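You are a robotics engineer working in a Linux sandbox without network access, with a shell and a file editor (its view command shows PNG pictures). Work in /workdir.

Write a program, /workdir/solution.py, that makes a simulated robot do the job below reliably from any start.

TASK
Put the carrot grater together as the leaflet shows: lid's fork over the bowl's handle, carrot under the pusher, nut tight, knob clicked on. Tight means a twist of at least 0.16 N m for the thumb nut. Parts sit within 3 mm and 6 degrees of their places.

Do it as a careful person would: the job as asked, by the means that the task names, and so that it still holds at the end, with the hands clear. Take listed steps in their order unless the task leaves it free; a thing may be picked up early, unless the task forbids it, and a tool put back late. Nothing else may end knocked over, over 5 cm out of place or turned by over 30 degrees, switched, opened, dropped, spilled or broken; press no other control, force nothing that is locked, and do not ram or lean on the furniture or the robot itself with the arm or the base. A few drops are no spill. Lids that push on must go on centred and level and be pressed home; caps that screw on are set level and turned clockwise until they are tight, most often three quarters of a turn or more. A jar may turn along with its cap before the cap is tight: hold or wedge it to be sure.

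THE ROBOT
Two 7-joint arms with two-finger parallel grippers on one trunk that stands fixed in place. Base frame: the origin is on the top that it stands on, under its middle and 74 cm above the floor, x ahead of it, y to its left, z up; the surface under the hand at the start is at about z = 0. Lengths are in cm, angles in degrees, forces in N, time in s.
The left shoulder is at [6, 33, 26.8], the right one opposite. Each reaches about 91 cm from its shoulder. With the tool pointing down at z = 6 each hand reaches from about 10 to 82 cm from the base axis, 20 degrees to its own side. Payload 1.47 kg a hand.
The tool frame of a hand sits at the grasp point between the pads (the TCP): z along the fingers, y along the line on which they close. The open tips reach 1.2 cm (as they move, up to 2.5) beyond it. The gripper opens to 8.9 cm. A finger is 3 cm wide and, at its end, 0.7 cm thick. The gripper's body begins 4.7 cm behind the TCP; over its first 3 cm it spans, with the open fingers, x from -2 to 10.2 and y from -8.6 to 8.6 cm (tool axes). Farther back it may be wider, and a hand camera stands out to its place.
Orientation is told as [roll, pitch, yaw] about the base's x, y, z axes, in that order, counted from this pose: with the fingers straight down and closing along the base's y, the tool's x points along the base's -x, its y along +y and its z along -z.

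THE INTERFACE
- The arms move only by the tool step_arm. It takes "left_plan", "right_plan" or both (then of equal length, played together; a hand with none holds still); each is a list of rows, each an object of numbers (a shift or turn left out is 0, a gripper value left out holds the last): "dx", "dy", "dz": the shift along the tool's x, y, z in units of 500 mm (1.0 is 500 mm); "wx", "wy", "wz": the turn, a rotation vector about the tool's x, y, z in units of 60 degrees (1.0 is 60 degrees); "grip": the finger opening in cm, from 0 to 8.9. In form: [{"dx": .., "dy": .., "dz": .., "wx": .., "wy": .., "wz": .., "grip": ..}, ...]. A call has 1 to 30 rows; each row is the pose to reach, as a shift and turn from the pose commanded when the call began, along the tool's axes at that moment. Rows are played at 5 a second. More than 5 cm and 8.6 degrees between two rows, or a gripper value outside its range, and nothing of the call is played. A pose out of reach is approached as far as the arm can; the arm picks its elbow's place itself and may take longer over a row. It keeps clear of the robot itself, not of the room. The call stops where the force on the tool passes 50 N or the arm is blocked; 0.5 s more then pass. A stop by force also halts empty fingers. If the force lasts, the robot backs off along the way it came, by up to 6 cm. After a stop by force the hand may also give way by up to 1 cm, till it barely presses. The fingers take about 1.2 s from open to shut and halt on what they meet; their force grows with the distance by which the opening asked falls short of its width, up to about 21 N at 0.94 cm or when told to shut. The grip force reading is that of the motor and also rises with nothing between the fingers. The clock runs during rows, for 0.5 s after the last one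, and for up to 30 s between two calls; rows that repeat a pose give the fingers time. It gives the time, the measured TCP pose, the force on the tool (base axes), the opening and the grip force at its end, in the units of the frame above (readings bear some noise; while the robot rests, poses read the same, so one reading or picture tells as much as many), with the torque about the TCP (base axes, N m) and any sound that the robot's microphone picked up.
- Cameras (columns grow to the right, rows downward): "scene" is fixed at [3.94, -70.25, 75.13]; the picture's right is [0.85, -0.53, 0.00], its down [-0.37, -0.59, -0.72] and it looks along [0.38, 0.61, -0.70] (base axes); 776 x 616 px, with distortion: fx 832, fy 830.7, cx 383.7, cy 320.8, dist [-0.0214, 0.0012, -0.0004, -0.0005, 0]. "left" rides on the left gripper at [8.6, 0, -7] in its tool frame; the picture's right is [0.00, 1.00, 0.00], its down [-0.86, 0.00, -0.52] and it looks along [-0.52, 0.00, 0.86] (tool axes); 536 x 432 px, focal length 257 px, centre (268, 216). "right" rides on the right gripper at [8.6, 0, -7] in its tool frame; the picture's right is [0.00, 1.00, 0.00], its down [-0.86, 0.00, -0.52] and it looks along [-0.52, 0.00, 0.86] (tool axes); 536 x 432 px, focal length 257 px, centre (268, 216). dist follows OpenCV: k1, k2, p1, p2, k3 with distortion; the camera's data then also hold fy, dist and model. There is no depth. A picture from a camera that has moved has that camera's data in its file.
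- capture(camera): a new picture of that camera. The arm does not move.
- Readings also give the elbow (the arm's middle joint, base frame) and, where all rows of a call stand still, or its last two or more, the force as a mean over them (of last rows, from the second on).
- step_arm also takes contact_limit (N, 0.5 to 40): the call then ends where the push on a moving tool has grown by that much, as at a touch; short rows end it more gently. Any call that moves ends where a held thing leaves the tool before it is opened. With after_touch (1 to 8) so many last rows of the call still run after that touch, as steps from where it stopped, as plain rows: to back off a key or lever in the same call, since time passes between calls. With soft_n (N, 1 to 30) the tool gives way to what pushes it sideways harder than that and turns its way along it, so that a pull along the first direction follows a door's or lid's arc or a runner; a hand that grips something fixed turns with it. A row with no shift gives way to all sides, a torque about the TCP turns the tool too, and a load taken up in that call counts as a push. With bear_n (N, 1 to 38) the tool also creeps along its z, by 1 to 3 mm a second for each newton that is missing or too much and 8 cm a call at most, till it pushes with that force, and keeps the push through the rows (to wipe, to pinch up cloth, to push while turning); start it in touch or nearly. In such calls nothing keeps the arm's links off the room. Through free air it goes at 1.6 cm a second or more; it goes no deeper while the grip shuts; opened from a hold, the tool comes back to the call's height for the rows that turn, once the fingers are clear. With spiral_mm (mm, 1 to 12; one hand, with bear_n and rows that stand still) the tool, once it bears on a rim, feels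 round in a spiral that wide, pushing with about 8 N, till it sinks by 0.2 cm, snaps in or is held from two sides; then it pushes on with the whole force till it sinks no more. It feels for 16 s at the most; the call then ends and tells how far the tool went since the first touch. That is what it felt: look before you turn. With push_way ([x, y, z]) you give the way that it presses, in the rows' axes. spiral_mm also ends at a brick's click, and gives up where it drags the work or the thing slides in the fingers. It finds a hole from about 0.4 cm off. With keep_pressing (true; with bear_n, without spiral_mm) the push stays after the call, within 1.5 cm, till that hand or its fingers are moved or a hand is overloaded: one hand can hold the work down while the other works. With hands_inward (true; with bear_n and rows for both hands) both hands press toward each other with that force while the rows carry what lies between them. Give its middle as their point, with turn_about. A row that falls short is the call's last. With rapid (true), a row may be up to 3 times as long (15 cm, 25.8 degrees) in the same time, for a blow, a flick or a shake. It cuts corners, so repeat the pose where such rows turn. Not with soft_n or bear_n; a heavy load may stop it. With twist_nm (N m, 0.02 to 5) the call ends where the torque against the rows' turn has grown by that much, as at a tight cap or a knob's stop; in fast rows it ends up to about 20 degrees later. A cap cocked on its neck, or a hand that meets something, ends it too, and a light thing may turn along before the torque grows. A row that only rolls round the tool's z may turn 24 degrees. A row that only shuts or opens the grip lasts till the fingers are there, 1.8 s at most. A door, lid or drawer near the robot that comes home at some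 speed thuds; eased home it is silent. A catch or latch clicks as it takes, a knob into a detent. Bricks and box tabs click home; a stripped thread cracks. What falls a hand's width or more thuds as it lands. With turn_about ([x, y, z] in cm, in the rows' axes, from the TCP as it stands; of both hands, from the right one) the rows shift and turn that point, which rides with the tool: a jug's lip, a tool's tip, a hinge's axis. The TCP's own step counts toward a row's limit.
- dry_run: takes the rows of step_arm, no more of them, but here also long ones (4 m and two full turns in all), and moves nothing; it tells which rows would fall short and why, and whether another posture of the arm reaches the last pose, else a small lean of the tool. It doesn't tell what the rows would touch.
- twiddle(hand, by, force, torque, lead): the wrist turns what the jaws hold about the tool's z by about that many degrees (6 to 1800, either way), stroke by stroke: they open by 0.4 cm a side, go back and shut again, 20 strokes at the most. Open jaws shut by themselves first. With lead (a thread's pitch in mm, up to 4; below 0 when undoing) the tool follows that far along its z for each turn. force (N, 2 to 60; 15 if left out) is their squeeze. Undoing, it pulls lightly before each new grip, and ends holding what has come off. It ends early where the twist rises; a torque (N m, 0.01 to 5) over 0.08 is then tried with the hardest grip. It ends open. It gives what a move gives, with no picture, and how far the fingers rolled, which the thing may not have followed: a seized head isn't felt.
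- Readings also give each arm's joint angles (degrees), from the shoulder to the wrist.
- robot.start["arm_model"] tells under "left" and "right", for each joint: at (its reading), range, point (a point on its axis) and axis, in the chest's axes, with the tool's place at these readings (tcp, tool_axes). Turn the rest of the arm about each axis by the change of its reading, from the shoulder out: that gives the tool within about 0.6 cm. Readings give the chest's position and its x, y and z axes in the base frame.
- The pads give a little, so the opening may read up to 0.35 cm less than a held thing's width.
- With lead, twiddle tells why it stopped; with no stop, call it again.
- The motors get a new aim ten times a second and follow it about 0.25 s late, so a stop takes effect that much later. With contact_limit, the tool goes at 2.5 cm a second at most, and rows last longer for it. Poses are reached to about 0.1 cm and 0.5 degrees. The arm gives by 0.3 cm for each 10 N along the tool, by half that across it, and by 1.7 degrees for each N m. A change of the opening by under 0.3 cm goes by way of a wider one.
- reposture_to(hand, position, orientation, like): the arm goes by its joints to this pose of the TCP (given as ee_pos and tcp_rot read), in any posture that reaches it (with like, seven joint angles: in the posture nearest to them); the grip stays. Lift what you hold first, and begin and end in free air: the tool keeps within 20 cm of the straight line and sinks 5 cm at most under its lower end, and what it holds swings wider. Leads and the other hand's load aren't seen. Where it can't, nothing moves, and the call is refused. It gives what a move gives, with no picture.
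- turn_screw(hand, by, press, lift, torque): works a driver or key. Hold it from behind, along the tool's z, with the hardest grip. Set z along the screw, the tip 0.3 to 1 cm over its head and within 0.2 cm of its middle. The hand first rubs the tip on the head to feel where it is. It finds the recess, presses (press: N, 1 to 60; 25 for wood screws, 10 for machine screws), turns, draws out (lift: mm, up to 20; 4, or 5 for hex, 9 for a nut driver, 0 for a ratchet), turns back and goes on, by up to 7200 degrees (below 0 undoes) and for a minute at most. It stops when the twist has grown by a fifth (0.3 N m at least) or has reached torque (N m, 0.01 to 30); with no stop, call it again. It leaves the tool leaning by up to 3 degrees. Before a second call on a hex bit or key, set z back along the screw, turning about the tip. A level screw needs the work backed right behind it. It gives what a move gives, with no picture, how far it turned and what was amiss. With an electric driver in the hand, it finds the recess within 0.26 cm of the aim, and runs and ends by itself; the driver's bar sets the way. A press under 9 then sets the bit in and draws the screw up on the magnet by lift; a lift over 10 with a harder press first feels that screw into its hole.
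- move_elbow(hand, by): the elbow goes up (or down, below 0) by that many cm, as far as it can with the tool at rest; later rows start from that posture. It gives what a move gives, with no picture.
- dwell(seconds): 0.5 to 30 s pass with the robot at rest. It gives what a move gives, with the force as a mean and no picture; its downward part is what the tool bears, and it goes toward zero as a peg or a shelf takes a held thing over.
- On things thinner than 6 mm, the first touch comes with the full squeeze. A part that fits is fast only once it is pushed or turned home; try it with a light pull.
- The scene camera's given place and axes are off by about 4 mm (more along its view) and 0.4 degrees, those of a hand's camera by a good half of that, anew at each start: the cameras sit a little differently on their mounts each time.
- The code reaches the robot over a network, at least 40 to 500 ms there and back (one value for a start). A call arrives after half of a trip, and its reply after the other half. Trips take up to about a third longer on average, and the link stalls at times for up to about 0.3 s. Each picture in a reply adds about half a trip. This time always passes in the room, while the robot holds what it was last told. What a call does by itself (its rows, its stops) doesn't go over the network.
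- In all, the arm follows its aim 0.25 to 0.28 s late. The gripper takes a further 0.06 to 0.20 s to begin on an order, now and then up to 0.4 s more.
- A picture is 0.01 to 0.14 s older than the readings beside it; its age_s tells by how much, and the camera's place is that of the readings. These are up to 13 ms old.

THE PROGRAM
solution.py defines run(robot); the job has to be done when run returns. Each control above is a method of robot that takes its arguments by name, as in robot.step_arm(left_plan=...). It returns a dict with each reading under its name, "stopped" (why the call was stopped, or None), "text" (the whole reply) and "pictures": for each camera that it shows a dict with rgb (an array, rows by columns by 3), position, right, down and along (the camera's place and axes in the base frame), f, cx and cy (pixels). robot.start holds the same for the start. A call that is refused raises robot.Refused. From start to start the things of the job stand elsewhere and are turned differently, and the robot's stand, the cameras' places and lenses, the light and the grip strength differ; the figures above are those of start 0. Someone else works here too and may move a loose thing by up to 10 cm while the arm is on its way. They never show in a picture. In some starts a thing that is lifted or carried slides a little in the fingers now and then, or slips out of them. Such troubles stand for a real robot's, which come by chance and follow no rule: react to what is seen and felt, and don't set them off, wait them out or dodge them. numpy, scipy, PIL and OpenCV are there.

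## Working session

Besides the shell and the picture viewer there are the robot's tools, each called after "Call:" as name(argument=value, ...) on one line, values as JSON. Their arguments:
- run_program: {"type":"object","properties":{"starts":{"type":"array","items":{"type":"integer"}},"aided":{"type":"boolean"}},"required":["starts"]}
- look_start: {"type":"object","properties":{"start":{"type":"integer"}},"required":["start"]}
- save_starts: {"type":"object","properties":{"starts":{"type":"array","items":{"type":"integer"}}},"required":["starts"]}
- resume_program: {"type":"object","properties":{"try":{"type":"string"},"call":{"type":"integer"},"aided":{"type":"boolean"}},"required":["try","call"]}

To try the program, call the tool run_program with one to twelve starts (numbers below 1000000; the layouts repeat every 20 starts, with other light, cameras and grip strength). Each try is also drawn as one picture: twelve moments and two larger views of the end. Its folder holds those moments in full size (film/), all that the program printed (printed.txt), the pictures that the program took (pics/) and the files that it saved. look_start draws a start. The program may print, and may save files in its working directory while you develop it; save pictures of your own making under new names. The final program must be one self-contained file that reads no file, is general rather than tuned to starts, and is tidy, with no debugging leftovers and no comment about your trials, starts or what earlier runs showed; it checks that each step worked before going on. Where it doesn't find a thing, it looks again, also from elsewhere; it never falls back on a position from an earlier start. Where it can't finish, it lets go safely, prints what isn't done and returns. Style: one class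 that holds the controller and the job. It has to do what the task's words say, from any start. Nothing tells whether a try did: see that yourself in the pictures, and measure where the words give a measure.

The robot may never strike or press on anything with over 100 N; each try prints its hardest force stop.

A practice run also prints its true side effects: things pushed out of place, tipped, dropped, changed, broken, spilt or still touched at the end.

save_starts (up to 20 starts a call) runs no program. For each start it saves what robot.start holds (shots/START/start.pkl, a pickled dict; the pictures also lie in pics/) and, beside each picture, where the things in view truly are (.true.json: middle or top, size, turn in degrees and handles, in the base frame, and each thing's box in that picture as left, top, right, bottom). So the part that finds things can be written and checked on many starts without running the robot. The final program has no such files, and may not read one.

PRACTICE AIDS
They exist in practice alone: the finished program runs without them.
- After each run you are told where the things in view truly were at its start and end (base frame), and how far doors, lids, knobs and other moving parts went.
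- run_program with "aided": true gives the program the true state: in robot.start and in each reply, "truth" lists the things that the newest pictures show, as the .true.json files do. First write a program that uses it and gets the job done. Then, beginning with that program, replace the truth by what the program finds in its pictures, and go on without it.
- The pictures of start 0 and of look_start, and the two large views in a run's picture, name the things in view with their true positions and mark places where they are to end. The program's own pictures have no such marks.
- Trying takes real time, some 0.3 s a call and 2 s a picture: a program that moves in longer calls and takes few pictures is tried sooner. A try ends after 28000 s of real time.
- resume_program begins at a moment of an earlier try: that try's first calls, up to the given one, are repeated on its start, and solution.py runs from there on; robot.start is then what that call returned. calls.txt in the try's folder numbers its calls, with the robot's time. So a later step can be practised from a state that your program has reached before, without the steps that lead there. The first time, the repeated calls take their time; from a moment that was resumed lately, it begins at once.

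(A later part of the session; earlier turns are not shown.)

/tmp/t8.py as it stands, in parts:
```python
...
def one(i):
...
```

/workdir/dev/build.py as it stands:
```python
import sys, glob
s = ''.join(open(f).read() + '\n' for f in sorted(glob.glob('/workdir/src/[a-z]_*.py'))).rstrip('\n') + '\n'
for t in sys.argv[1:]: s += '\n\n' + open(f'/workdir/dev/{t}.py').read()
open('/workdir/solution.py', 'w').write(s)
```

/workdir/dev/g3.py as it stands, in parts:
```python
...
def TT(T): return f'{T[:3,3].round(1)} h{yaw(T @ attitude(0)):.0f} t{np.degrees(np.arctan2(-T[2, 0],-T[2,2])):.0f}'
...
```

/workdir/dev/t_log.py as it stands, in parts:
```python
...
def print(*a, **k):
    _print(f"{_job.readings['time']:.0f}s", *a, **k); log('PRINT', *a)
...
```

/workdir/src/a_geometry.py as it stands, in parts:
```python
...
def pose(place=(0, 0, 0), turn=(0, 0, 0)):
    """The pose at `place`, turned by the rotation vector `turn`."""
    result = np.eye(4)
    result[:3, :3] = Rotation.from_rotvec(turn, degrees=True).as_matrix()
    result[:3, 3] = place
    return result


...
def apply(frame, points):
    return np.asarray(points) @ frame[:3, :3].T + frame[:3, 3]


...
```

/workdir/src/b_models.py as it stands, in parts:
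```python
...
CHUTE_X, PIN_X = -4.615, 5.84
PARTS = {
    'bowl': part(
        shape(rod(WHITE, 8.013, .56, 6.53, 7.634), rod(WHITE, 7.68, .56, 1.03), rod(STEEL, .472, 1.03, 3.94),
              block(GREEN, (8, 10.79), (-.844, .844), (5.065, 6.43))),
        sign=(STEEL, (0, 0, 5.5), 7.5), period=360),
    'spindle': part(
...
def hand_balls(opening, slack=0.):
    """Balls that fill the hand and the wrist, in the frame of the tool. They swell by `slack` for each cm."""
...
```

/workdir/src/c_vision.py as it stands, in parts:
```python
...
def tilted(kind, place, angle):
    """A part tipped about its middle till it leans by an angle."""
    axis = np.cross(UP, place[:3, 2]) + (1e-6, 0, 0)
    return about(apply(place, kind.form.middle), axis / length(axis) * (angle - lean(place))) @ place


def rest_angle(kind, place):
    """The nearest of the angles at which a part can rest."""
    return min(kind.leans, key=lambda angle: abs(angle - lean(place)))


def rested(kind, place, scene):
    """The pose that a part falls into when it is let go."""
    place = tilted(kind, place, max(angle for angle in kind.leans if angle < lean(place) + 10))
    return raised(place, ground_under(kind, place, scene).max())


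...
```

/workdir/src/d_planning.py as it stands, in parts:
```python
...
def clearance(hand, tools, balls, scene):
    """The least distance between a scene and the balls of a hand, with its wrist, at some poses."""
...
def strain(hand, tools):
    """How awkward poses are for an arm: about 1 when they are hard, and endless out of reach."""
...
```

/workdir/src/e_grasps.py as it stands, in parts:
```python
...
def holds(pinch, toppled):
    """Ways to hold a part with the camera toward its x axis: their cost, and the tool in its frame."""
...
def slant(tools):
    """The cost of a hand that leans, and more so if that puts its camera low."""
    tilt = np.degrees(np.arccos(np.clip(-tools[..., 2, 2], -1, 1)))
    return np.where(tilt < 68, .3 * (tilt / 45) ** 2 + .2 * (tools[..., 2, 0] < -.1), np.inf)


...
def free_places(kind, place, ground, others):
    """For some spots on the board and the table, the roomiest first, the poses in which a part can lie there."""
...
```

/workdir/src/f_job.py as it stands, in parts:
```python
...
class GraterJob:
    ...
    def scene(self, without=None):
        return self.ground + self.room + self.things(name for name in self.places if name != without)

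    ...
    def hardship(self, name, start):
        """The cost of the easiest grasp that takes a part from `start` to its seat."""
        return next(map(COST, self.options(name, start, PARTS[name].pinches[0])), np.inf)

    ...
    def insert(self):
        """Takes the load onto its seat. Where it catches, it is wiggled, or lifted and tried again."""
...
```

View /tmp/o.png

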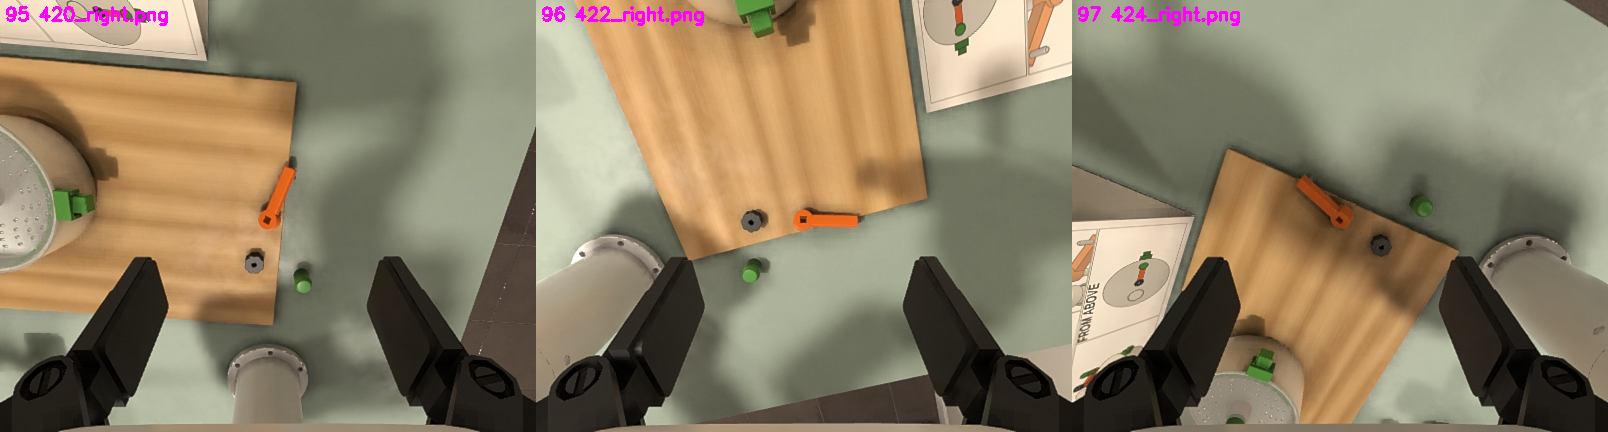

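```bash
cd /workdir; cat /tmp/t8.py; echo ------; cat /tmp/t9.py; sed -n 240,276p runs/049_start2016/log.txt | cut -c1-200
```

```text
import sys; sys.path.insert(0,'/workdir/dev')
from g3 import *
RUNS_=['048_start1009','048_start1011','048_start1032','048_start1094','048_start2016','048_start2008','048_start2006','048_start1070']
def go(j,name):
    k=PARTS[name]
    def sh(n):
        w=sorted(shoves(k,j.places[n],j.ground,j.scene(n)[2:]),key=lambda w:w.cost); sh.n=len(w)
        if w: 
            p=nudged(j.places[n],(w[0].end-w[0].start)[:3,3]*.9); j.places[n]=raised(p,ground_under(k,p,j.ground).max())
    j.shove=sh; j.lose=lambda *a:0; o=''
    for _ in range(5):
        sh.n=None; c=chain_(j,name); o+=' '.join(c.split(' | ')[:2]).replace('crank ','').replace(' l90.0','')
        if not sh.n: return o+(' STUCK' if sh.n==0 else '')
        o+=' => '
    return o+' STUCK'
def one(i):
    name='crank'; k=PARTS[name]
    if isinstance(i,tuple):
        j=job(*i[:2]); s=raw(*i[:2]); j.mount=s.mount; j.tint=s.tint; j.calibrated=set(BASES)
        assert j.locate(name,j.views([raw(i[0],i[1]+d) for d in range(3)],j.scene()),True)
        return f'{i} '+go(j,name)
    rng=np.random.default_rng(i); run=RUNS_[i%8]
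    j=job(run,first(run,name)); home=j.places[name][:2,3]; b=j.places['bowl'][:2,3]
    while True:
        xy=home+(b-home)*rng.uniform(0,.7)+rng.normal(0,5,2)
        put(j,name,spin(rng.uniform(0,360))@pose(turn=(0,4.4,0))@pose(turn=(90*rng.choice([-1,1]),0,0)),xy)
        p=j.places[name]; pts=apply(p,k.form.edges[:,0])
        if gap(pts,np.zeros(len(pts)),j.scene(name))>-.1 and np.ptp(ground_under(k,p,j.ground))<.5: break
    return f'{i} {run[9:]} '+go(j,name)
if __name__=='__main__':
  with Pool(2) as p:
    for o in p.imap(one,eval(sys.argv[1])): print(o,flush=True)
------
import sys; sys.path.insert(0,'/tmp')
import t8
from t8 import *
def go(j,name):
    k=PARTS[name]; start=j.places[name]; pinch=k.pinches[1]; others=j.scene(name)[2:]
    print(PP(start),'pin dir',start[:3,2].round(2),'pin',apply(start,(PIN_X,0,1.8)).round(2),'board',j.ground[1][1][:3,3].round(1), {n:p[:2,3].round(1).tolist() for n,p in j.places.items() if n in('nut','knob')})
    for cost,hold in holds(pinch,True):
        g=start@pose((pinch.x,0,0),(0,0,bearing(start[2,:2])+180*(hold[0,2]>0)))@hold
        if not np.isfinite(slant(g)): continue
        b=hand_balls(pinch.width+1.2); c=[clearance('left',g,b,s) for s in (j.ground[:1],j.ground[1:],[(k.form,start)])]
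        if c[0]>-.1: print('  ',TT(g),np.round(c,2),[(h[0],round(float(strain(h,g)),1),round(clearance(h,[g,raised(g,5)],b,others),2)) for h in BASES])
    return ''
t8.go=go
for i in [('048_start1094',61),('048_start2016',78),13]: one(i)
 648.0   #64 right [ 37.57 -37.11   7.78] h57 t-0 TRUE [36.7, -39.8, 6.4] y-108.0 t0
 648.0   fit_held rec rec [-0.06  0.    2.68] h165 t-0 <1> 1.40 = fit([-0.09 -0.    2.68] y120.1 l179.9 s0.73 e161) moved [-0.03 -0.    0.   -0.07 -0.28  0.65]
 652.7  PRINT TEST DROP crank from [ 38.68 -34.42  13.11] y-105.8 l0.5
 657.5  set_grip right 0 = None 0.0 F 15.2
 667.3 PRINT Trouble: the crank slipped out of the fingers.
 667.3 > install crank
 667.3  > pick crank
 667.3   > search crank
 675.7    #65 right [37.63 -4.61 23.78] h-24 t-15 TRUE [39.6, -32.5, 1.2] y-19.0 t179
 680.3    #66 right [37.1  -1.17 23.67] h46 t-15 TRUE [39.6, -32.5, 1.2] y-19.0 t179
 684.9    #67 right [33.61 -0.62 23.78] h116 t-15 TRUE [39.6, -32.5, 1.2] y-19.0 t179
 684.9     settle rec [ 36.95 -31.78   2.31] h-96 t-4 <3> = fit([ 37.   -31.74   0.98] y-22.2 l0.0 s0.52 e232 sc0.85) 
 684.9     settle rec [ 37.16 -31.11   1.62] y-11.9 l79.3 <3> = fit([ 37.13 -31.03   1.68] y-0.4 l77.1 s0.46 e192 sc0.77) 
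 684.9     settle rec [ 37.02 -32.     0.8 ] y-17.8 l6.2 <3> = fit([ 36.94 -31.82   2.3 ] y114.4 l176.2 s0.73 e165 sc1.06) 
 684.9    locate crank <3> True = True 
 684.9   search  = True 
 684.9    > shove crank
 684.9     reaches right <11> <2> = False [11, 2]
 684.9     reaches right <10> <2> = False [10, 2]
 718.5     set_grip right 0 = None 0.01 F 17.3
 729.4     play right <12> = True {'contact_limit': 4} at [ 44.19 -36.2    3.31] h75 t-30 off [-0.01 -0.01  0.03] F [0.3, -0.2, -0.8] T [0.02, -0.03, -0.04] g 0.01  
 733.1     play right <17> = False {'contact_limit': 4} at [ 39.36 -34.99   3.45] h75 t-30 off [-1.65  0.51 -0.11] F [-0.2, -0.6, 0.6] T [0.02, 0.0, 0.02] g 0.01 stopped in row 15 (right hand): touch;
 736.1 PRINT Trouble: no grasp takes the crank to its place.
 736.1 > install crank
 736.1  > pick crank
 736.1   > search crank
 748.4    #68 right [ 38.15 -34.56  23.69] h-68 t-15 TRUE [35.0, -32.3, 1.5] y-18.0 t150
 753.0    #69 right [ 39.96 -31.75  23.68] h2 t-15 TRUE [35.0, -32.3, 1.5] y-18.0 t150
 757.6    #70 right [ 37.89 -29.12  23.65] h72 t-15 TRUE [35.0, -32.3, 1.5] y-18.0 t150
 757.6     settle rec [ 32.67 -30.65   1.64] y-20.4 l54.9 <3> = fit([ 32.78 -30.3    2.07] y-20.2 l90.0 s0.36 e393 sc0.69) 
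 757.6     settle rec [ 32.5  -31.25   1.32] y-17.9 l13.4 <3> = fit([ 32.67 -30.92   2.78] y-34.1 l153.2 s0.68 e371 sc1.01) 
 757.6     settle rec [ 32.68 -30.91   2.78] h-17 t5 <3> = fit([ 32.68 -30.92   2.81] y-36.7 l152.9 s0.68 e375 sc1.00) 
 757.6    locate crank <3> True = True 
 757.6   search  = True 
 757.6    > shove crank
 757.6 PRINT Trouble: no grasp takes the crank to its place.
 757.6 > install crank
```

```bash
cd /workdir; cat src/b_models.py; cat dev/g3.py | head -60; grep -n "def rest_angle" -A40 src/*.py | cut -d- -f3- | head -70
```

```text
# ---------------------------------------------------------------- the grater
# A part's z axis runs up from its foot. The bowl's handle, the lid's fork and the crank's arm
# point along x. `seat` is the part's place in the frame of the bowl.

def part(form, sign, period, leans=(), pinches=(), seat=(0, 0, 0), key=None, catches=()):
    """A part, and how it is found, held and put in.

    sign: a round patch (colour, place, radius) that gives it away in a picture.
    period: it looks the same every so many degrees; 0 if it is round.
    leans: the angles at which it can rest when toppled, each with the angle to set it down at on a detour.
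    pinches: where it can be held. It is put in by the first.
    key: the part and the period that it has to be lined up with.
    catches: the heights over the seat where it can catch, and the part that it must meet there.
    """
    return Record(form=form, sign=sign, period=period, leans={0: 0, **dict(leans)}, pinches=pinches,
                  seat=pose(seat), key=key, catches=catches)


def waist(width, low, high, tips, x=0.):
    """An upright cylinder for the pads, which may end at one of the heights `tips`."""
    return Record(width=width, low=low, high=high, tips=tips, x=x)


LOBES = [radius * spin(45 * i + angle)[:2, 0]
         for i in range(8) for radius, angle in ((1.28, -7), (1.28, 7), (1.15, 22.5))]
CHUTE_X, PIN_X = -4.615, 5.84

PARTS = {
    'bowl': part(
        shape(rod(WHITE, 8.013, .56, 6.53, 7.634), rod(WHITE, 7.68, .56, 1.03), rod(STEEL, .472, 1.03, 3.94),
              block(GREEN, (8, 10.79), (-.844, .844), (5.065, 6.43))),
        sign=(STEEL, (0, 0, 5.5), 7.5), period=360),
    'spindle': part(
        shape(rod(WHITE, 1.12, 0, 3.75), rod(WHITE, 1.8, 3.75, 3.97), square(WHITE, .58, 3.97, 5.2),
              rod(WHITE, .57, 5.2, 12.83), square(STEEL, .398, 12.83, 14.05), rod(STEEL, .255, 14.05, 15.38)),
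        sign=(WHITE, (0, 0, 3.3), 1.5), period=90, leans={97.7: 97.7},
        pinches=(waist(1.16, 5.6, 12.8, (9.2, 7.5)), waist(2.24, 0, 3.75, (.3, -.7))),
        seat=(0, 0, .8), catches=((3.21, 'bowl'),)),
    'disc': part(
        shape(rod(STEEL, 6.97, 0, .31), rod(ORANGE, 1.495, .31, 1.52), marks=[square(ORANGE, .624, 1.52, 1.52)]),
        sign=(ORANGE, (0, 0, .9), 1.5), period=90, pinches=(waist(3, .31, 1.52, (.5,)),),
        seat=(0, 0, 4.8), key=('spindle', 90),
        catches=((11.38, 'spindle'), (10.05, 'spindle'), (8.83, 'spindle'), (1.5, 'spindle'))),
    'lid': part(
        shape(rod(GREEN, 1.95, 1.61, 5.45, 1.62, CHUTE_X), rod(GREEN, 1.195, 1.61, 2.82, .665),
              block(GREEN, (8.14, 9.63), (-1.485, 1.485), (1.29, 1.62)),
              block(GREEN, (8.45, 9.63), (1.1, 1.485), (.07, 1.29)),
              block(GREEN, (8.45, 9.63), (-1.485, -1.1), (.07, 1.29)), rod(CLEAR, 8.23, 1.2, 1.61)),
        sign=(GREEN, (CHUTE_X, 0, 3.5), 1.9), period=360, pinches=(waist(3.74, 1.61, 5.45, (1.95,), CHUTE_X),),
        seat=(0, 0, 5.4), key=('bowl', 360),
        catches=((10.8, 'spindle'), (9.58, 'spindle'), (8.25, 'spindle'), (7.03, 'spindle'), (1.1, 'bowl'))),
    'carrot': part(
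        shape(lathe(ORANGE, [(0, 0), (1.24, 0), (1.4, 3.8), (0, 3.8)])),
        sign=(ORANGE, (0, 0, 1.9), 1.4), period=0, leans={87.6: 87.6, 180: 87.6},
        pinches=(waist(2.78, 0, 3.8, (2.2, 1.5)), waist(2.7, 0, 3.8, (1,))),
        seat=(CHUTE_X, 0, 5.11), catches=((5.74, 'lid'),)),
    'pusher': part(
        shape(rod(WHITE, 1.5, .12, 3.18), lathe(WHITE, [(0, 3.18), (1.9, 3.18), (1.85, 4.35), (0, 4.35)])),
        sign=(WHITE, (0, 0, 2.5), 1.7), period=0, leans={82.8: 82.8, 180: 82.8},
        pinches=(waist(3.8, 3.18, 4.35, (2.6, 2.2)), waist(3, .12, 3.18, (.6,))),
        seat=(CHUTE_X, 0, 8.91), catches=((1.82, 'lid'),)),
    'crank': part(
        shape(rod(ORANGE, 1.185, 0, 1.49), block(ORANGE, (.9, 6.66), (-.67, .67), (.16, 1.085)),
              rod(STEEL, .335, 1.085, 2.57, x=PIN_X), marks=[square(ORANGE, .427, 1.49, 1.49)]),
        sign=(ORANGE, (0, 0, .8), 1.2), period=360, leans={90: 35, 170.5: 68},
        pinches=(waist(2.38, 0, 1.49, (.25,)), waist(.67, 1.085, 2.57, (1.3,), PIN_X),
                 waist(1.34, .16, 1.085, (.25, -.7), 5.5)),
        seat=(0, 0, 13.6), key=('spindle', 90), catches=((2.58, 'spindle'), (1.25, 'spindle'))),
    'nut': part(
        shape(prism(BLACK, LOBES, 0, 1.4), marks=[rod(BLACK, .32, 0, .01), rod(BLACK, .32, 1.39, 1.4)]),
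        sign=(BLACK, (0, 0, .7), 1.2), period=45, leans={90: 35, 180: 90},
        pinches=(waist(2.48, 0, 1.4, (.25, -.5)),), seat=(0, 0, 15.6), catches=((.58, 'spindle'),)),
    'knob': part(
        shape(lathe(GREEN, [(.46, 0), (1.075, 0), (1.075, 1.8), (1.18, 2.48), (.84, 3.04), (0, 3.04), (0, 1.5),
                            (.46, 1.5)])),
        sign=(GREEN, (0, 0, 1.7), 1.15), period=0, leans={87.5: 87.5, 180: 87.5},
        pinches=(waist(2.34, 1.2, 2.7, (.8, .4)), waist(2.15, 0, 1.8, (.6,))),
        seat=(PIN_X, 0, 14.7), catches=((1.47, 'crank'),)),
}

# How far built-in parts can shift and turn between two looks.
PLAY = {'bowl': (.05, .05, .003, .001, .001, .3), 'spindle': (.01, .01, .1, .25, .25, 5),
        'lid': (.05, .05, .05, .2, .2, .5), 'crank': (.03, .03, .03, 1, 1, 3)}


# ---------------------------------------------------------------- the robot and the room

BASES = {'left': np.array([6., 33, 0]), 'right': np.array([6., -33, 0])}
CAMERA = pose((8.6, 0, -7)) @ pose(turn=(0, -31.15, 0)) @ spin(90)
WIDE = 8.9
MIDDLE = np.array([38., 0, 0])      # the part of the table that both arms reach with ease


def fingertip(opening):
    """How far the fingers reach beyond the TCP."""
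    return np.sqrt(5.5 ** 2 - (opening / 2 - .8) ** 2) - 3


def fingers(opening):
    """The fingers as the hand's camera sees them."""
    end, blocks = fingertip(opening), []
    for side in (-1, 1):
        for wide, thick, ahead, behind in ((1.55, .8, .05, 3.9), (1.4, 1.5, -.9, 9), (1.4, 4.5, -4.8, 9)):
            ys = sorted((side * opening / 2, side * (opening / 2 + thick)))
            blocks.append(block(FINGER, (-wide, wide), ys, (end - behind, end + ahead)))
    return shape(*blocks)


def beads(start, end, radius):
    """Balls (x, y, z, radius) along a line."""
    count = int(np.ceil(length(np.subtract(end, start)) / radius / 1.2)) + 1
    return np.c_[np.linspace(start, end, count), np.full(count, radius)]


def hand_balls(opening, slack=0.):
    """Balls that fill the hand and the wrist, in the frame of the tool. They swell by `slack` for each cm."""
    end, half = fingertip(opening), opening / 2
    finger = [beads((x, half + .35, end - .35), (x, half + .35, end - 1.2), .35) for x in np.linspace(-1.2, 1.2, 5)]
    finger += [beads((x, half + .7, end - 1.7), (x, half + .7, end - 5), .7) for x in (-.85, 0, .85)]
    finger += [beads((0, half + 1.4, end - 5), (0, half + 4, end - 8), 1.4),
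               beads((0, half + 4, end - 8), (0, 4, -7.5), 1.5),
               beads((.6, 3, -7.3), (.3, 2.5, -11), 3), beads((0, 1.7, -12), (0, 1.3, -16), 4.2)]
    finger = np.concatenate(finger)
    balls = np.concatenate([
        finger, finger * (1, -1, 1, 1), beads((.6, 0, -7.3), (.3, 0, -11), 3),
        beads((-4.2, 0, -10), (-4.2, 0, -11), 2.8), beads((9.3, 0, -8.6), (9.3, 0, -8.6), 2.8),
        beads((8, 0, -9.7), (3.7, 0, -12.5), 1.6), beads((0, 0, -18), (0, 0, -27), 5.2)])
    balls[:, 3] += slack * np.minimum(end - balls[:, 2], 12)
    return balls


def load_balls(form, place):
    """Balls that fill a part down to its foot."""
    points = form.edges[:, 0]
    points = np.concatenate([points] + [points * (share, share, 0) for share in np.linspace(.1, 1, 8)])
    points = np.unique(np.round(points), axis=0)
    return np.c_[apply(place, points), np.full(len(points), .5)]


POST = shape(rod(NOTHING, 6, 0, 100))
ARM_FOOT = shape(rod(NOTHING, 6.4, 0, 1.5), rod(NOTHING, 5, 1.5, 16), rod(NOTHING, 7, 16, 30))
FIXTURES = [(POST, pose())] + [(ARM_FOOT, pose(base)) for base in BASES.values()]

# These share the bowl's axes. The board's frame lies under the bowl, the leaflet's on its lower edge.
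TOP = shape(block(GROUND, (-59, 59), (-45, 35), (-4, -1)))
BOARD = shape(block(GROUND, (-31, 31), (-18, 14), (-1, 0)))
PEG = shape(block(GROUND, (-27, -26), (8.5, 9.5), (0, 2.8)))
WALL = shape(block(NOTHING, (-90, 90), (35, 40), (-1, 120)), block(NOTHING, (-90, 90), (7, 35), (64, 120)))
LEAFLET = shape(block(WHITE, (-21, 21), (0, 30), (0, 0)))
LEAFLET_BULK = shape(block(NOTHING, (-21, 21), (0, 30), (-12, -.05)))
LEAFLET_PLACE = pose((0, 15.9, -.4), (60, 0, 0))
import sys; sys.path.insert(0,'/workdir/dev')
from lib import *
exec(open('/workdir/src/f_job.py').read())
from multiprocessing import Pool
def TT(T): return f'{T[:3,3].round(1)} h{yaw(T @ attitude(0)):.0f} t{np.degrees(np.arctan2(-T[2, 0],-T[2,2])):.0f}'
def job(run,n):
    s=raw(run,n); j=GraterJob.__new__(GraterJob); j.ground=list(zip((TOP,BOARD),s.ground)); j.room=list(zip([f for f,_ in FIXTURES]+[PEG,WALL,LEAFLET_BULK],s.room)); j.places=dict(s.places)
    j.aim=dict(PARKED); j.spoilt=[]; j.refused=[]; j.shove=lambda n:0; j.clues={}; j.park=lambda h:0; j.reaches=lambda h,*p:all(p); j.built=s.built
    return j
def first(run,name):
    import re
    L=open(f'/workdir/runs/{run}/log.txt').read(); return int(re.search(r'#(\d+)',L[L.index('> install '+name):]).group(1))
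def put(j,name,turn,xy=None):
    k=PARTS[name]; p=pose(np.r_[j.places[name][:2,3] if xy is None else xy,5])@turn@pose(-k.form.middle)
    for _ in range(2): p=raised(p,ground_under(k,p,j.ground).max())
    j.places[name]=p
def chain_(j,n):
    o=f'{n} {PP(j.places[n])}:'
    for _ in range(3):
        t0=time.time()
        try: p=j.plan(n)
        except RuntimeError: o+=f' NONE ({time.time()-t0:.0f}s)'; break
        o+=f' | {p.hand[0]} w{p.pinch.width} s{p.opening-p.pinch.width:.1f} {TT(p.tool)} > {TT(p.stops[-1])} c{p.cost:.1f} ({time.time()-t0:.0f}s)'
        if not p.detour: break
        j.places[n]=rested(p.kind,p.goal,j.ground)
    return o
def one(a):
    run,name,h,side=a
    j=job(run,first(run,name))
    put(j,name,spin(h)@(pose(turn=(0,4.4,0))@pose(turn=(90*side,0,0)) if name=='crank' else pose(turn=(0,90,0))))
    return run+' '+chain_(j,name)
if __name__=='__main__':
    rng=np.random.default_rng(0)
    A=[(run,name,rng.uniform(0,360),rng.choice([-1,1])) for name in sys.argv[1].split(',') for run in sys.argv[2:]]
    with Pool(2) as p:
        for o in p.imap(one,A): print(o,flush=True)
src/c_vision.py:353:def rest_angle(kind, place):
    """The nearest of the angles at which a part can rest."""
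    return min(kind.leans, key=lambda angle: abs(angle - lean(place)))


def rested(kind, place, scene):
    """The pose that a part falls into when it is let go."""
    place = tilted(kind, place, max(angle for angle in kind.leans if angle < lean(place) + 10))
    return raised(place, ground_under(kind, place, scene).max())


def borne(kind, place, scene):
    """Whether a part neither floats nor has sunk into the ground."""
    points = apply(place, kind.form.edges[:, 0])
    return gap(points, np.zeros(len(points)), scene) < .45 and ground_under(kind, place, scene).min() < .25


def rating(kind, result, views):
    """How far both edges and colours bear out a fit."""
    return result.support + .5 * match(kind, result.pose[None], views, .5)[0]


def settle(kind, guess, views):
    """Fits a part near a guess. It rests squarely on something unless it clearly looks tipped."""
    def turned(places, spread):
        fits = [fit(kind.form, twin, views, spread) for place in places for twin in twins(kind, place, views)]
        return max(fits, key=lambda result: result.support - .04 * (lean(result.pose) > 135))

    views = [screened(view, kind.sign[0]) for view in views]
    first = fit(kind.form, guess, views, (.7, .7, .2, .01, .01, 5), 10).pose
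    level = [grounded(kind, tilted(kind, end, rest_angle(kind, end)), views[-1]) for end in either_end(kind, first)]
    result = turned(level, (.3, .3, .02, .01, .01, 8))
    tipped = best(fit(kind.form, place, views, (.3, .3, .3, 4, 4, 5)) for place in (result.pose, first))
    far = np.radians(abs(lean(tipped.pose) - rest_angle(kind, tipped.pose))) * kind.form.radius > .6
    if tipped.support > (1.04 if far else 1.12) * result.support and borne(kind, tipped.pose, views[-1].scene[1:]):
        result = turned(either_end(kind, tipped.pose), (.2, .2, .2, 2, 2, 8))
    return altered(result, score=rating(kind, result, views))


def find(kind, views, fallen=False, bowl=None):
    """The best fit of a part anywhere in the views, or None. It may have `fallen` onto things, or into a `bowl`."""
```

```bash
cd /workdir; export OMP_NUM_THREADS=1 OPENBLAS_NUM_THREADS=1; cat > /tmp/t10.py <<'E'
import sys; sys.path.insert(0,'/tmp')
import t8
from t8 import *
def go(j,name):
    k=PARTS[name]; start=j.places[name]; others=j.scene(name)[2:]
    print(PP(start),'axes',start[:3,:3].round(2).tolist(),'pin',apply(start,(PIN_X,0,1.8)).round(2),'board',j.ground[1][1][:3,3].round(1), {n:p[:2,3].round(1).tolist() for n,p in j.places.items() if n in('nut','knob')})
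    rest=tilted(k,start,k.leans[rest_angle(k,start)]); print('rest',PP(rest),rest[:3,:3].round(2).tolist())
    for pinch in k.pinches:
        n=0;ex=[]
        for cost,hold in holds(pinch,True):
          for turn in range(0,360,15):
            g=start@pose((pinch.x,0,0),(0,0,turn))@hold
            if not np.isfinite(slant(g)): continue
            b=hand_balls(pinch.width+1.2); c=[clearance('right',g,b,s) for s in (j.ground,[(k.form,start)],others)]
            if min(c)>.1 and np.isfinite(strain('right',g)): n+=1; ex.append((turn,TT(g)))
        print(pinch.width,n,ex[::max(n//12,1)])
    for places in islice(free_places(k, rest, j.ground, others), 3):
        onward = [j.hardship(name, rested(k, place, j.ground)) for place in places]
        print(PP(places[0]),np.round(onward,1))
    return ''
t8.go=go
for i in [('049_start2016',65),('049_start2016',68)]: one(i)
E
python3 /tmp/t10.py; grep -n "def tilted" -A12 src/*.py; grep -n "def lying" -A4 src/*.py
```

```text
[ 36.94 -31.82   2.3 ] y114.4 l176.2 axes [[0.95, -0.3, 0.05], [-0.3, -0.95, -0.04], [0.06, 0.03, -1.0]] pin [ 42.59 -33.63   0.86] board [34.2 -2.   1. ] {'knob': [24.2, -36.4], 'nut': [26.4, -29.8]}
rest [ 38.68 -33.36  -1.61] y114.4 l68.0 [[0.01, -0.72, 0.7], [0.53, -0.58, -0.61], [0.85, 0.38, 0.37]]
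2.38 0 []
0.67 0 []
1.34 5 [(165, '[ 43.1 -33.4   4.1] h-3 t42'), (180, '[ 43.  -33.7   4.1] h-18 t41'), (195, '[ 42.9 -33.9   4.1] h-33 t41'), (180, '[ 41.2 -33.1   4. ] h-17 t-49'), (195, '[ 41.3 -32.9   4. ] h-32 t-49')]
[24.07 17.33  2.05] y114.4 l68.0 [1.3 1.3 1.2 1.  0.9 0.9 1.  1.1 1.  0.9 0.9 1. ]
[ 21.07 -18.67   2.05] y114.4 l68.0 [1.1 1.  0.8 0.7 0.8 0.8 0.9 1.1 1.2 1.3 1.1 1.1]
[36.07 14.33  2.05] y114.4 l68.0 [1.3 1.3 1.3 1.  0.9 0.7 0.7 0.7 0.7 0.7 0.8 1.1]
[ 32.67 -30.92   2.78] y-34.1 l153.2 axes [[0.95, -0.25, -0.19], [-0.31, -0.86, -0.41], [-0.07, 0.45, -0.89]] pin [ 37.87 -33.45   0.79] board [34.2 -2.   1. ] {'knob': [24.2, -36.4], 'nut': [26.4, -29.8]}
rest [ 33.16 -29.91   1.35] y-34.1 l68.0 [[0.87, 0.29, -0.4], [-0.48, 0.27, -0.84], [-0.14, 0.92, 0.37]]
2.38 0 []
0.67 0 []
1.34 0 []
[23.14 20.38  2.26] y-34.1 l68.0 [1.1 1.  0.9 0.9 1.1 1.3 1.3 1.2 1.  0.9 0.9 1. ]
[ 20.14 -15.62   2.26] y-34.1 l68.0 [1.1 1.2 1.3 1.1 1.1 1.1 0.9 0.8 0.7 0.8 0.8 0.9]
[35.14 17.38  2.26] y-34.1 l68.0 [0.7 0.7 0.7 0.8 1.1 1.3 1.3 1.3 1.  0.9 0.7 0.7]
src/c_vision.py:347:def tilted(kind, place, angle):
src/c_vision.py-348-    """A part tipped about its middle till it leans by an angle."""
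src/c_vision.py-349-    axis = np.cross(UP, place[:3, 2]) + (1e-6, 0, 0)
src/c_vision.py-350-    return about(apply(place, kind.form.middle), axis / length(axis) * (angle - lean(place))) @ place
src/c_vision.py-351-
src/c_vision.py-352-
src/c_vision.py-353-def rest_angle(kind, place):
src/c_vision.py-354-    """The nearest of the angles at which a part can rest."""
src/c_vision.py-355-    return min(kind.leans, key=lambda angle: abs(angle - lean(place)))
src/c_vision.py-356-
src/c_vision.py-357-
src/c_vision.py-358-def rested(kind, place, scene):
src/c_vision.py-359-    """The pose that a part falls into when it is let go."""
src/a_geometry.py:78:def lying(frame):
src/a_geometry.py-79-    return 45 < lean(frame) < 135
src/a_geometry.py-80-
src/a_geometry.py-81-
src/a_geometry.py-82-def yaw(frame):
```

```bash
cd /workdir; python3 dev/build.py; wc solution.py; awk 'length>120{print FILENAME":"FNR": "length}' solution.py; python3 - <<'E'
import ast,re,collections
s=open('/workdir/solution.py').read(); t=ast.parse(s)
names=collections.Counter(re.findall(r'[A-Za-z_]\w*',s))
for n in ast.walk(t):
    if isinstance(n,(ast.FunctionDef,ast.ClassDef)) and names[n.name]<2: print('unused',n.name)
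    if isinstance(n,(ast.Import,ast.ImportFrom)):
        for a in n.names:
            if names[(a.asname or a.name).split('.')[0]]<2: print('unused import',a.name)
    if isinstance(n,ast.Name) and isinstance(n.ctx,ast.Store) and names[n.id]<2: print('unused name',n.id)
print('classes',[n.name for n in ast.walk(t) if isinstance(n,ast.ClassDef)])
print(re.findall(r'.*(?:truth|open\(|pickle|print\().*',s))
E
sed -n 1,250p solution.py
```

```text
 1816 11358 92328 solution.py
unused __init__
classes ['GraterJob']
["                print(f'Trouble: {trouble}.')", "                print(f'Trouble: {loss}.')", "        print('Not done: ' + ', '.join(undone) + '.' if undone else 'The grater is put together.')"]
"""Assembles the carrot grater with two arms and their hand cameras.

Every part has a small solid model. The models are fitted to the edges in the pictures, keep the
hands clear of things, and give the grasps. Lengths are in cm, angles in degrees, forces in N.
"""
from contextlib import suppress
from functools import cache, partial
from heapq import merge
from itertools import chain, islice, product, takewhile, tee
from operator import attrgetter
from types import SimpleNamespace as Record

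import cv2
import numpy as np
from scipy.spatial.transform import Rotation

NOTHING, WHITE, STEEL, BLACK, ORANGE, GREEN, CLEAR, FINGER, GROUND = range(9)
UP = np.array([0., 0., 1.])


# ---------------------------------------------------------------- poses (4 x 4 matrices)

def pose(place=(0, 0, 0), turn=(0, 0, 0)):
    """The pose at `place`, turned by the rotation vector `turn`."""
    result = np.eye(4)
    result[:3, :3] = Rotation.from_rotvec(turn, degrees=True).as_matrix()
    result[:3, 3] = place
    return result


def spin(angle):
    return pose(turn=(0, 0, angle))


def inverse(frame):
    return np.linalg.inv(frame)


def apply(frame, points):
    return np.asarray(points) @ frame[:3, :3].T + frame[:3, 3]


def nudged(frame, shift=(0, 0, 0), turn=(0, 0, 0)):
    """The pose shifted, and turned about its own origin, along the outer axes."""
    result = pose(turn=turn) @ frame
    result[:3, 3] = frame[:3, 3] + shift
    return result


def change(start, end):
    """The shift and turn (six numbers) that nudge `start` to `end`."""
    turn = Rotation.from_matrix(end[:3, :3] @ start[:3, :3].T).as_rotvec(degrees=True)
    return np.r_[end[:3, 3] - start[:3, 3], turn]


def length(vector):
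    return np.linalg.norm(vector, axis=-1)


def apart(start, end):
    """The distance between two poses; ten degrees count as a centimetre."""
    return length(change(start, end) * (1, 1, 1, .1, .1, .1))


def wrapped(angle, period=360):
    return (angle + period / 2) % period - period / 2


def bearing(vector):
    return np.degrees(np.arctan2(vector[..., 1], vector[..., 0]))


def lean(frame):
    """The angle between the z axis of a pose and the vertical."""
    return np.degrees(np.arccos(np.clip(frame[2, 2], -1, 1)))


def lying(frame):
    return 45 < lean(frame) < 135


def yaw(frame):
    """How far a pose is turned about the vertical."""
    return np.degrees(np.arctan2(frame[..., 1, 0] - frame[..., 0, 1], frame[..., 0, 0] + frame[..., 1, 1]))


def upright(frame):
    return pose(frame[:3, 3], (0, 0, yaw(frame)))


def raised(frame, height):
    return pose(height * UP) @ frame


def about(point, turn):
    """The motion that turns things about a point."""
    return pose(point, turn) @ pose(np.negative(point))


def attitude(heading, tilt=0):
    """A hand that points down, its camera toward `heading`, leaning to that side by `tilt`."""
    return spin(heading) @ pose(turn=(0, tilt, 0)) @ pose(turn=(180, 0, 0))


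# ---------------------------------------------------------------- solids
# A solid lists its edges as samples (point, step along the edge, the normals of both faces).
# `hit` tells how far rays go till they meet it, `distance` how far points are from it.

def edge_line(start, end, normal, other):
    count = int(np.clip(length(end - start) / .2, 2, 40))
    step = (end - start) / count
    return [(start + step * (i + .5), step, normal, other) for i in range(count)]


def outside(*gaps):
    """The signed distance to a body, from the gaps to it along axes at right angles."""
    gaps = np.stack(gaps, axis=-1)
    return length(np.maximum(gaps, 0)) + np.minimum(gaps.max(axis=-1), 0)


def lathe(colour, profile, x=0.):
    """A solid of revolution about the upright through (x, 0); (r, z) runs anticlockwise."""
    first = np.array(profile, float)
    run = np.roll(first, -1, axis=0) - first
    normals = run[:, ::-1] * (1, -1) / length(run)[:, None]
    centre = np.array([x, 0, 0])
    rise = np.where(run[:, 1] == 0, 1e-3 * run[:, 0], run[:, 1])
    slope = run[:, 0] / rise
    (inner, low), (outer, high) = first.min(axis=0), first.max(axis=0)

    def swept(pair, angle):
        return np.array([pair[0] * np.cos(angle), pair[0] * np.sin(angle), pair[1]])

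    edges = []
    for i, corner in enumerate(first):
        count = int(np.clip(corner[0] * 30, 20, 110)) if corner[0] else 0
        for angle in np.linspace(0, 2 * np.pi, count, endpoint=False):
            step = swept((2 * np.pi * corner[0] / count, 0), angle + np.pi / 2)
            edges.append((centre + swept(corner, angle), step,
                          swept(normals[i - 1], angle), swept(normals[i], angle)))

    def contour(eye):
        eye, lines = eye - centre, []
        for corner, side, normal in zip(first, run, normals):
            if normal[0] > .3:
                cosine = (normal @ corner - normal[1] * eye[2]) / (normal[0] * length(eye[:2]) + 1e-9)
                for sign in (-1, 1) if abs(cosine) < .97 else ():
                    angle = np.arctan2(eye[1], eye[0]) + sign * np.arccos(cosine)
                    lines += edge_line(centre + swept(corner, angle), centre + swept(corner + side, angle),
                                       swept(normal, angle - .1), swept(normal, angle + .1))
        return lines

    def hit(eye, rays):
        eye = eye - centre
        radius, widening = first[:, 0] + slope * (eye[2] - first[:, 1]), slope * rays[:, 2:]
        a = (rays[:, :2] ** 2).sum(axis=1)[:, None] - widening ** 2
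        b = (rays[:, :2] @ eye[:2])[:, None] - radius * widening
        root = np.sqrt(b ** 2 - a * (eye[:2] @ eye[:2] - radius ** 2))
        reach = np.stack([(root - b) / a, (-root - b) / a])
        share = (eye[2] + reach * rays[:, 2:] - first[:, 1]) / rise
        return np.where((reach > 0) & (share >= 0) & (share <= 1), reach, np.inf).min(axis=(0, 2))

    def distance(points):
        radius, z = np.hypot(points[..., 0] - x, points[..., 1]), points[..., 2]
        return outside(np.maximum(radius - outer, inner - radius if inner else -np.inf),
                       np.maximum(low - z, z - high))

    return Record(colour=colour, edges=edges, contour=contour, hit=hit, distance=distance)


def rod(colour, radius, low, high, bore=0., x=0.):
    return lathe(colour, [(bore, low), (radius, low), (radius, high), (bore, high)], x)


def prism(colour, corners, low, high):
    """An upright prism on anticlockwise corners."""
    first = np.array(corners, float)
    run = np.roll(first, -1, axis=0) - first
    normals = np.c_[run[:, 1], -run[:, 0], np.zeros(len(run))] / length(run)[:, None]
    edges = []
    for i, (corner, side) in enumerate(zip(first, run)):
        edges += edge_line(np.r_[corner, high], np.r_[corner + side, high], normals[i], UP)
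        if high > low:
            edges += edge_line(np.r_[corner, low], np.r_[corner + side, low], normals[i], -UP)
            edges += edge_line(np.r_[corner, low], np.r_[corner, high], normals[i - 1], normals[i])

    def hit(eye, rays):
        start, facing = first - eye[:2], rays[:, :2] @ normals[:, :2].T
        reach = (start * normals[:, :2]).sum(axis=1) / facing
        share = (rays[:, :2] @ run.T * reach - (start * run).sum(axis=1)) / (run ** 2).sum(axis=1)
        crossed = (share >= 0) & (share < 1)
        z = eye[2] + reach * rays[:, 2:]
        nearest = np.where(crossed & (reach > 0) & (z >= low) & (z <= high), reach, np.inf).min(axis=1)
        face = (np.clip(eye[2], low, high) - eye[2]) / rays[:, 2]
        on_face = (face > 0) & ((crossed & (reach > face[:, None])).sum(axis=1) % 2 == 1)
        return np.where(on_face, np.minimum(face, nearest), nearest)

    def distance(points):
        beyond = points[:, :2] @ normals[:, :2].T - (first * normals[:, :2]).sum(axis=1)
        return outside(beyond.max(axis=1), np.maximum(low - points[:, 2], points[:, 2] - high))

    return Record(colour=colour, edges=edges, contour=lambda eye: [], hit=hit, distance=distance)


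def block(colour, xs, ys, zs):
    return prism(colour, [(xs[0], ys[0]), (xs[1], ys[0]), (xs[1], ys[1]), (xs[0], ys[1])], *zs)


def square(colour, half, low, high):
    return block(colour, (-half, half), (-half, half), (low, high))


def shape(*solids, marks=()):
    """A rigid thing. `marks` are seen by their edges but hide nothing (holes, clear plastic)."""
    drawn = solids + tuple(marks)
    edges = np.array([edge for solid in drawn for edge in solid.edges])
    colours = np.concatenate([[solid.colour] * len(solid.edges) for solid in drawn])
    middle = (edges[:, 0].min(axis=0) + edges[:, 0].max(axis=0)) / 2
    return Record(solids=solids, drawn=drawn, edges=edges, colours=colours, middle=middle,
                  radius=length(edges[:, 0] - middle).max())


def cast(scene, eye, rays):
    """How far each ray goes in a scene of (shape, pose) pairs, and the colour that it meets."""
    depth, colour = np.full(len(rays), np.inf), np.full(len(rays), NOTHING)
    for form, place in scene:
        origin, local = apply(inverse(place), eye), rays @ place[:3, :3]
        near = np.flatnonzero(length(np.cross(local, form.middle - origin)) < form.radius + .1)
        for solid in form.solids if len(near) else ():
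            with np.errstate(all='ignore'):
                reach = solid.hit(origin, local[near])
            first = reach < depth[near]
            depth[near[first]], colour[near[first]] = reach[first], solid.colour
    return depth, colour


def gap(centres, radii, scene):
    """The least distance between some balls and a scene, up to 5 cm."""
    least = 5.
    for form, place in scene:
        local = apply(inverse(place), centres)
        near = length(local - form.middle) < form.radius + radii + least
        for solid in form.solids if near.any() else ():
            least = min(least, (solid.distance(local[near]) - radii[near]).min())
    return least


# ---------------------------------------------------------------- the grater
# A part's z axis runs up from its foot. The bowl's handle, the lid's fork and the crank's arm
# point along x. `seat` is the part's place in the frame of the bowl.
```

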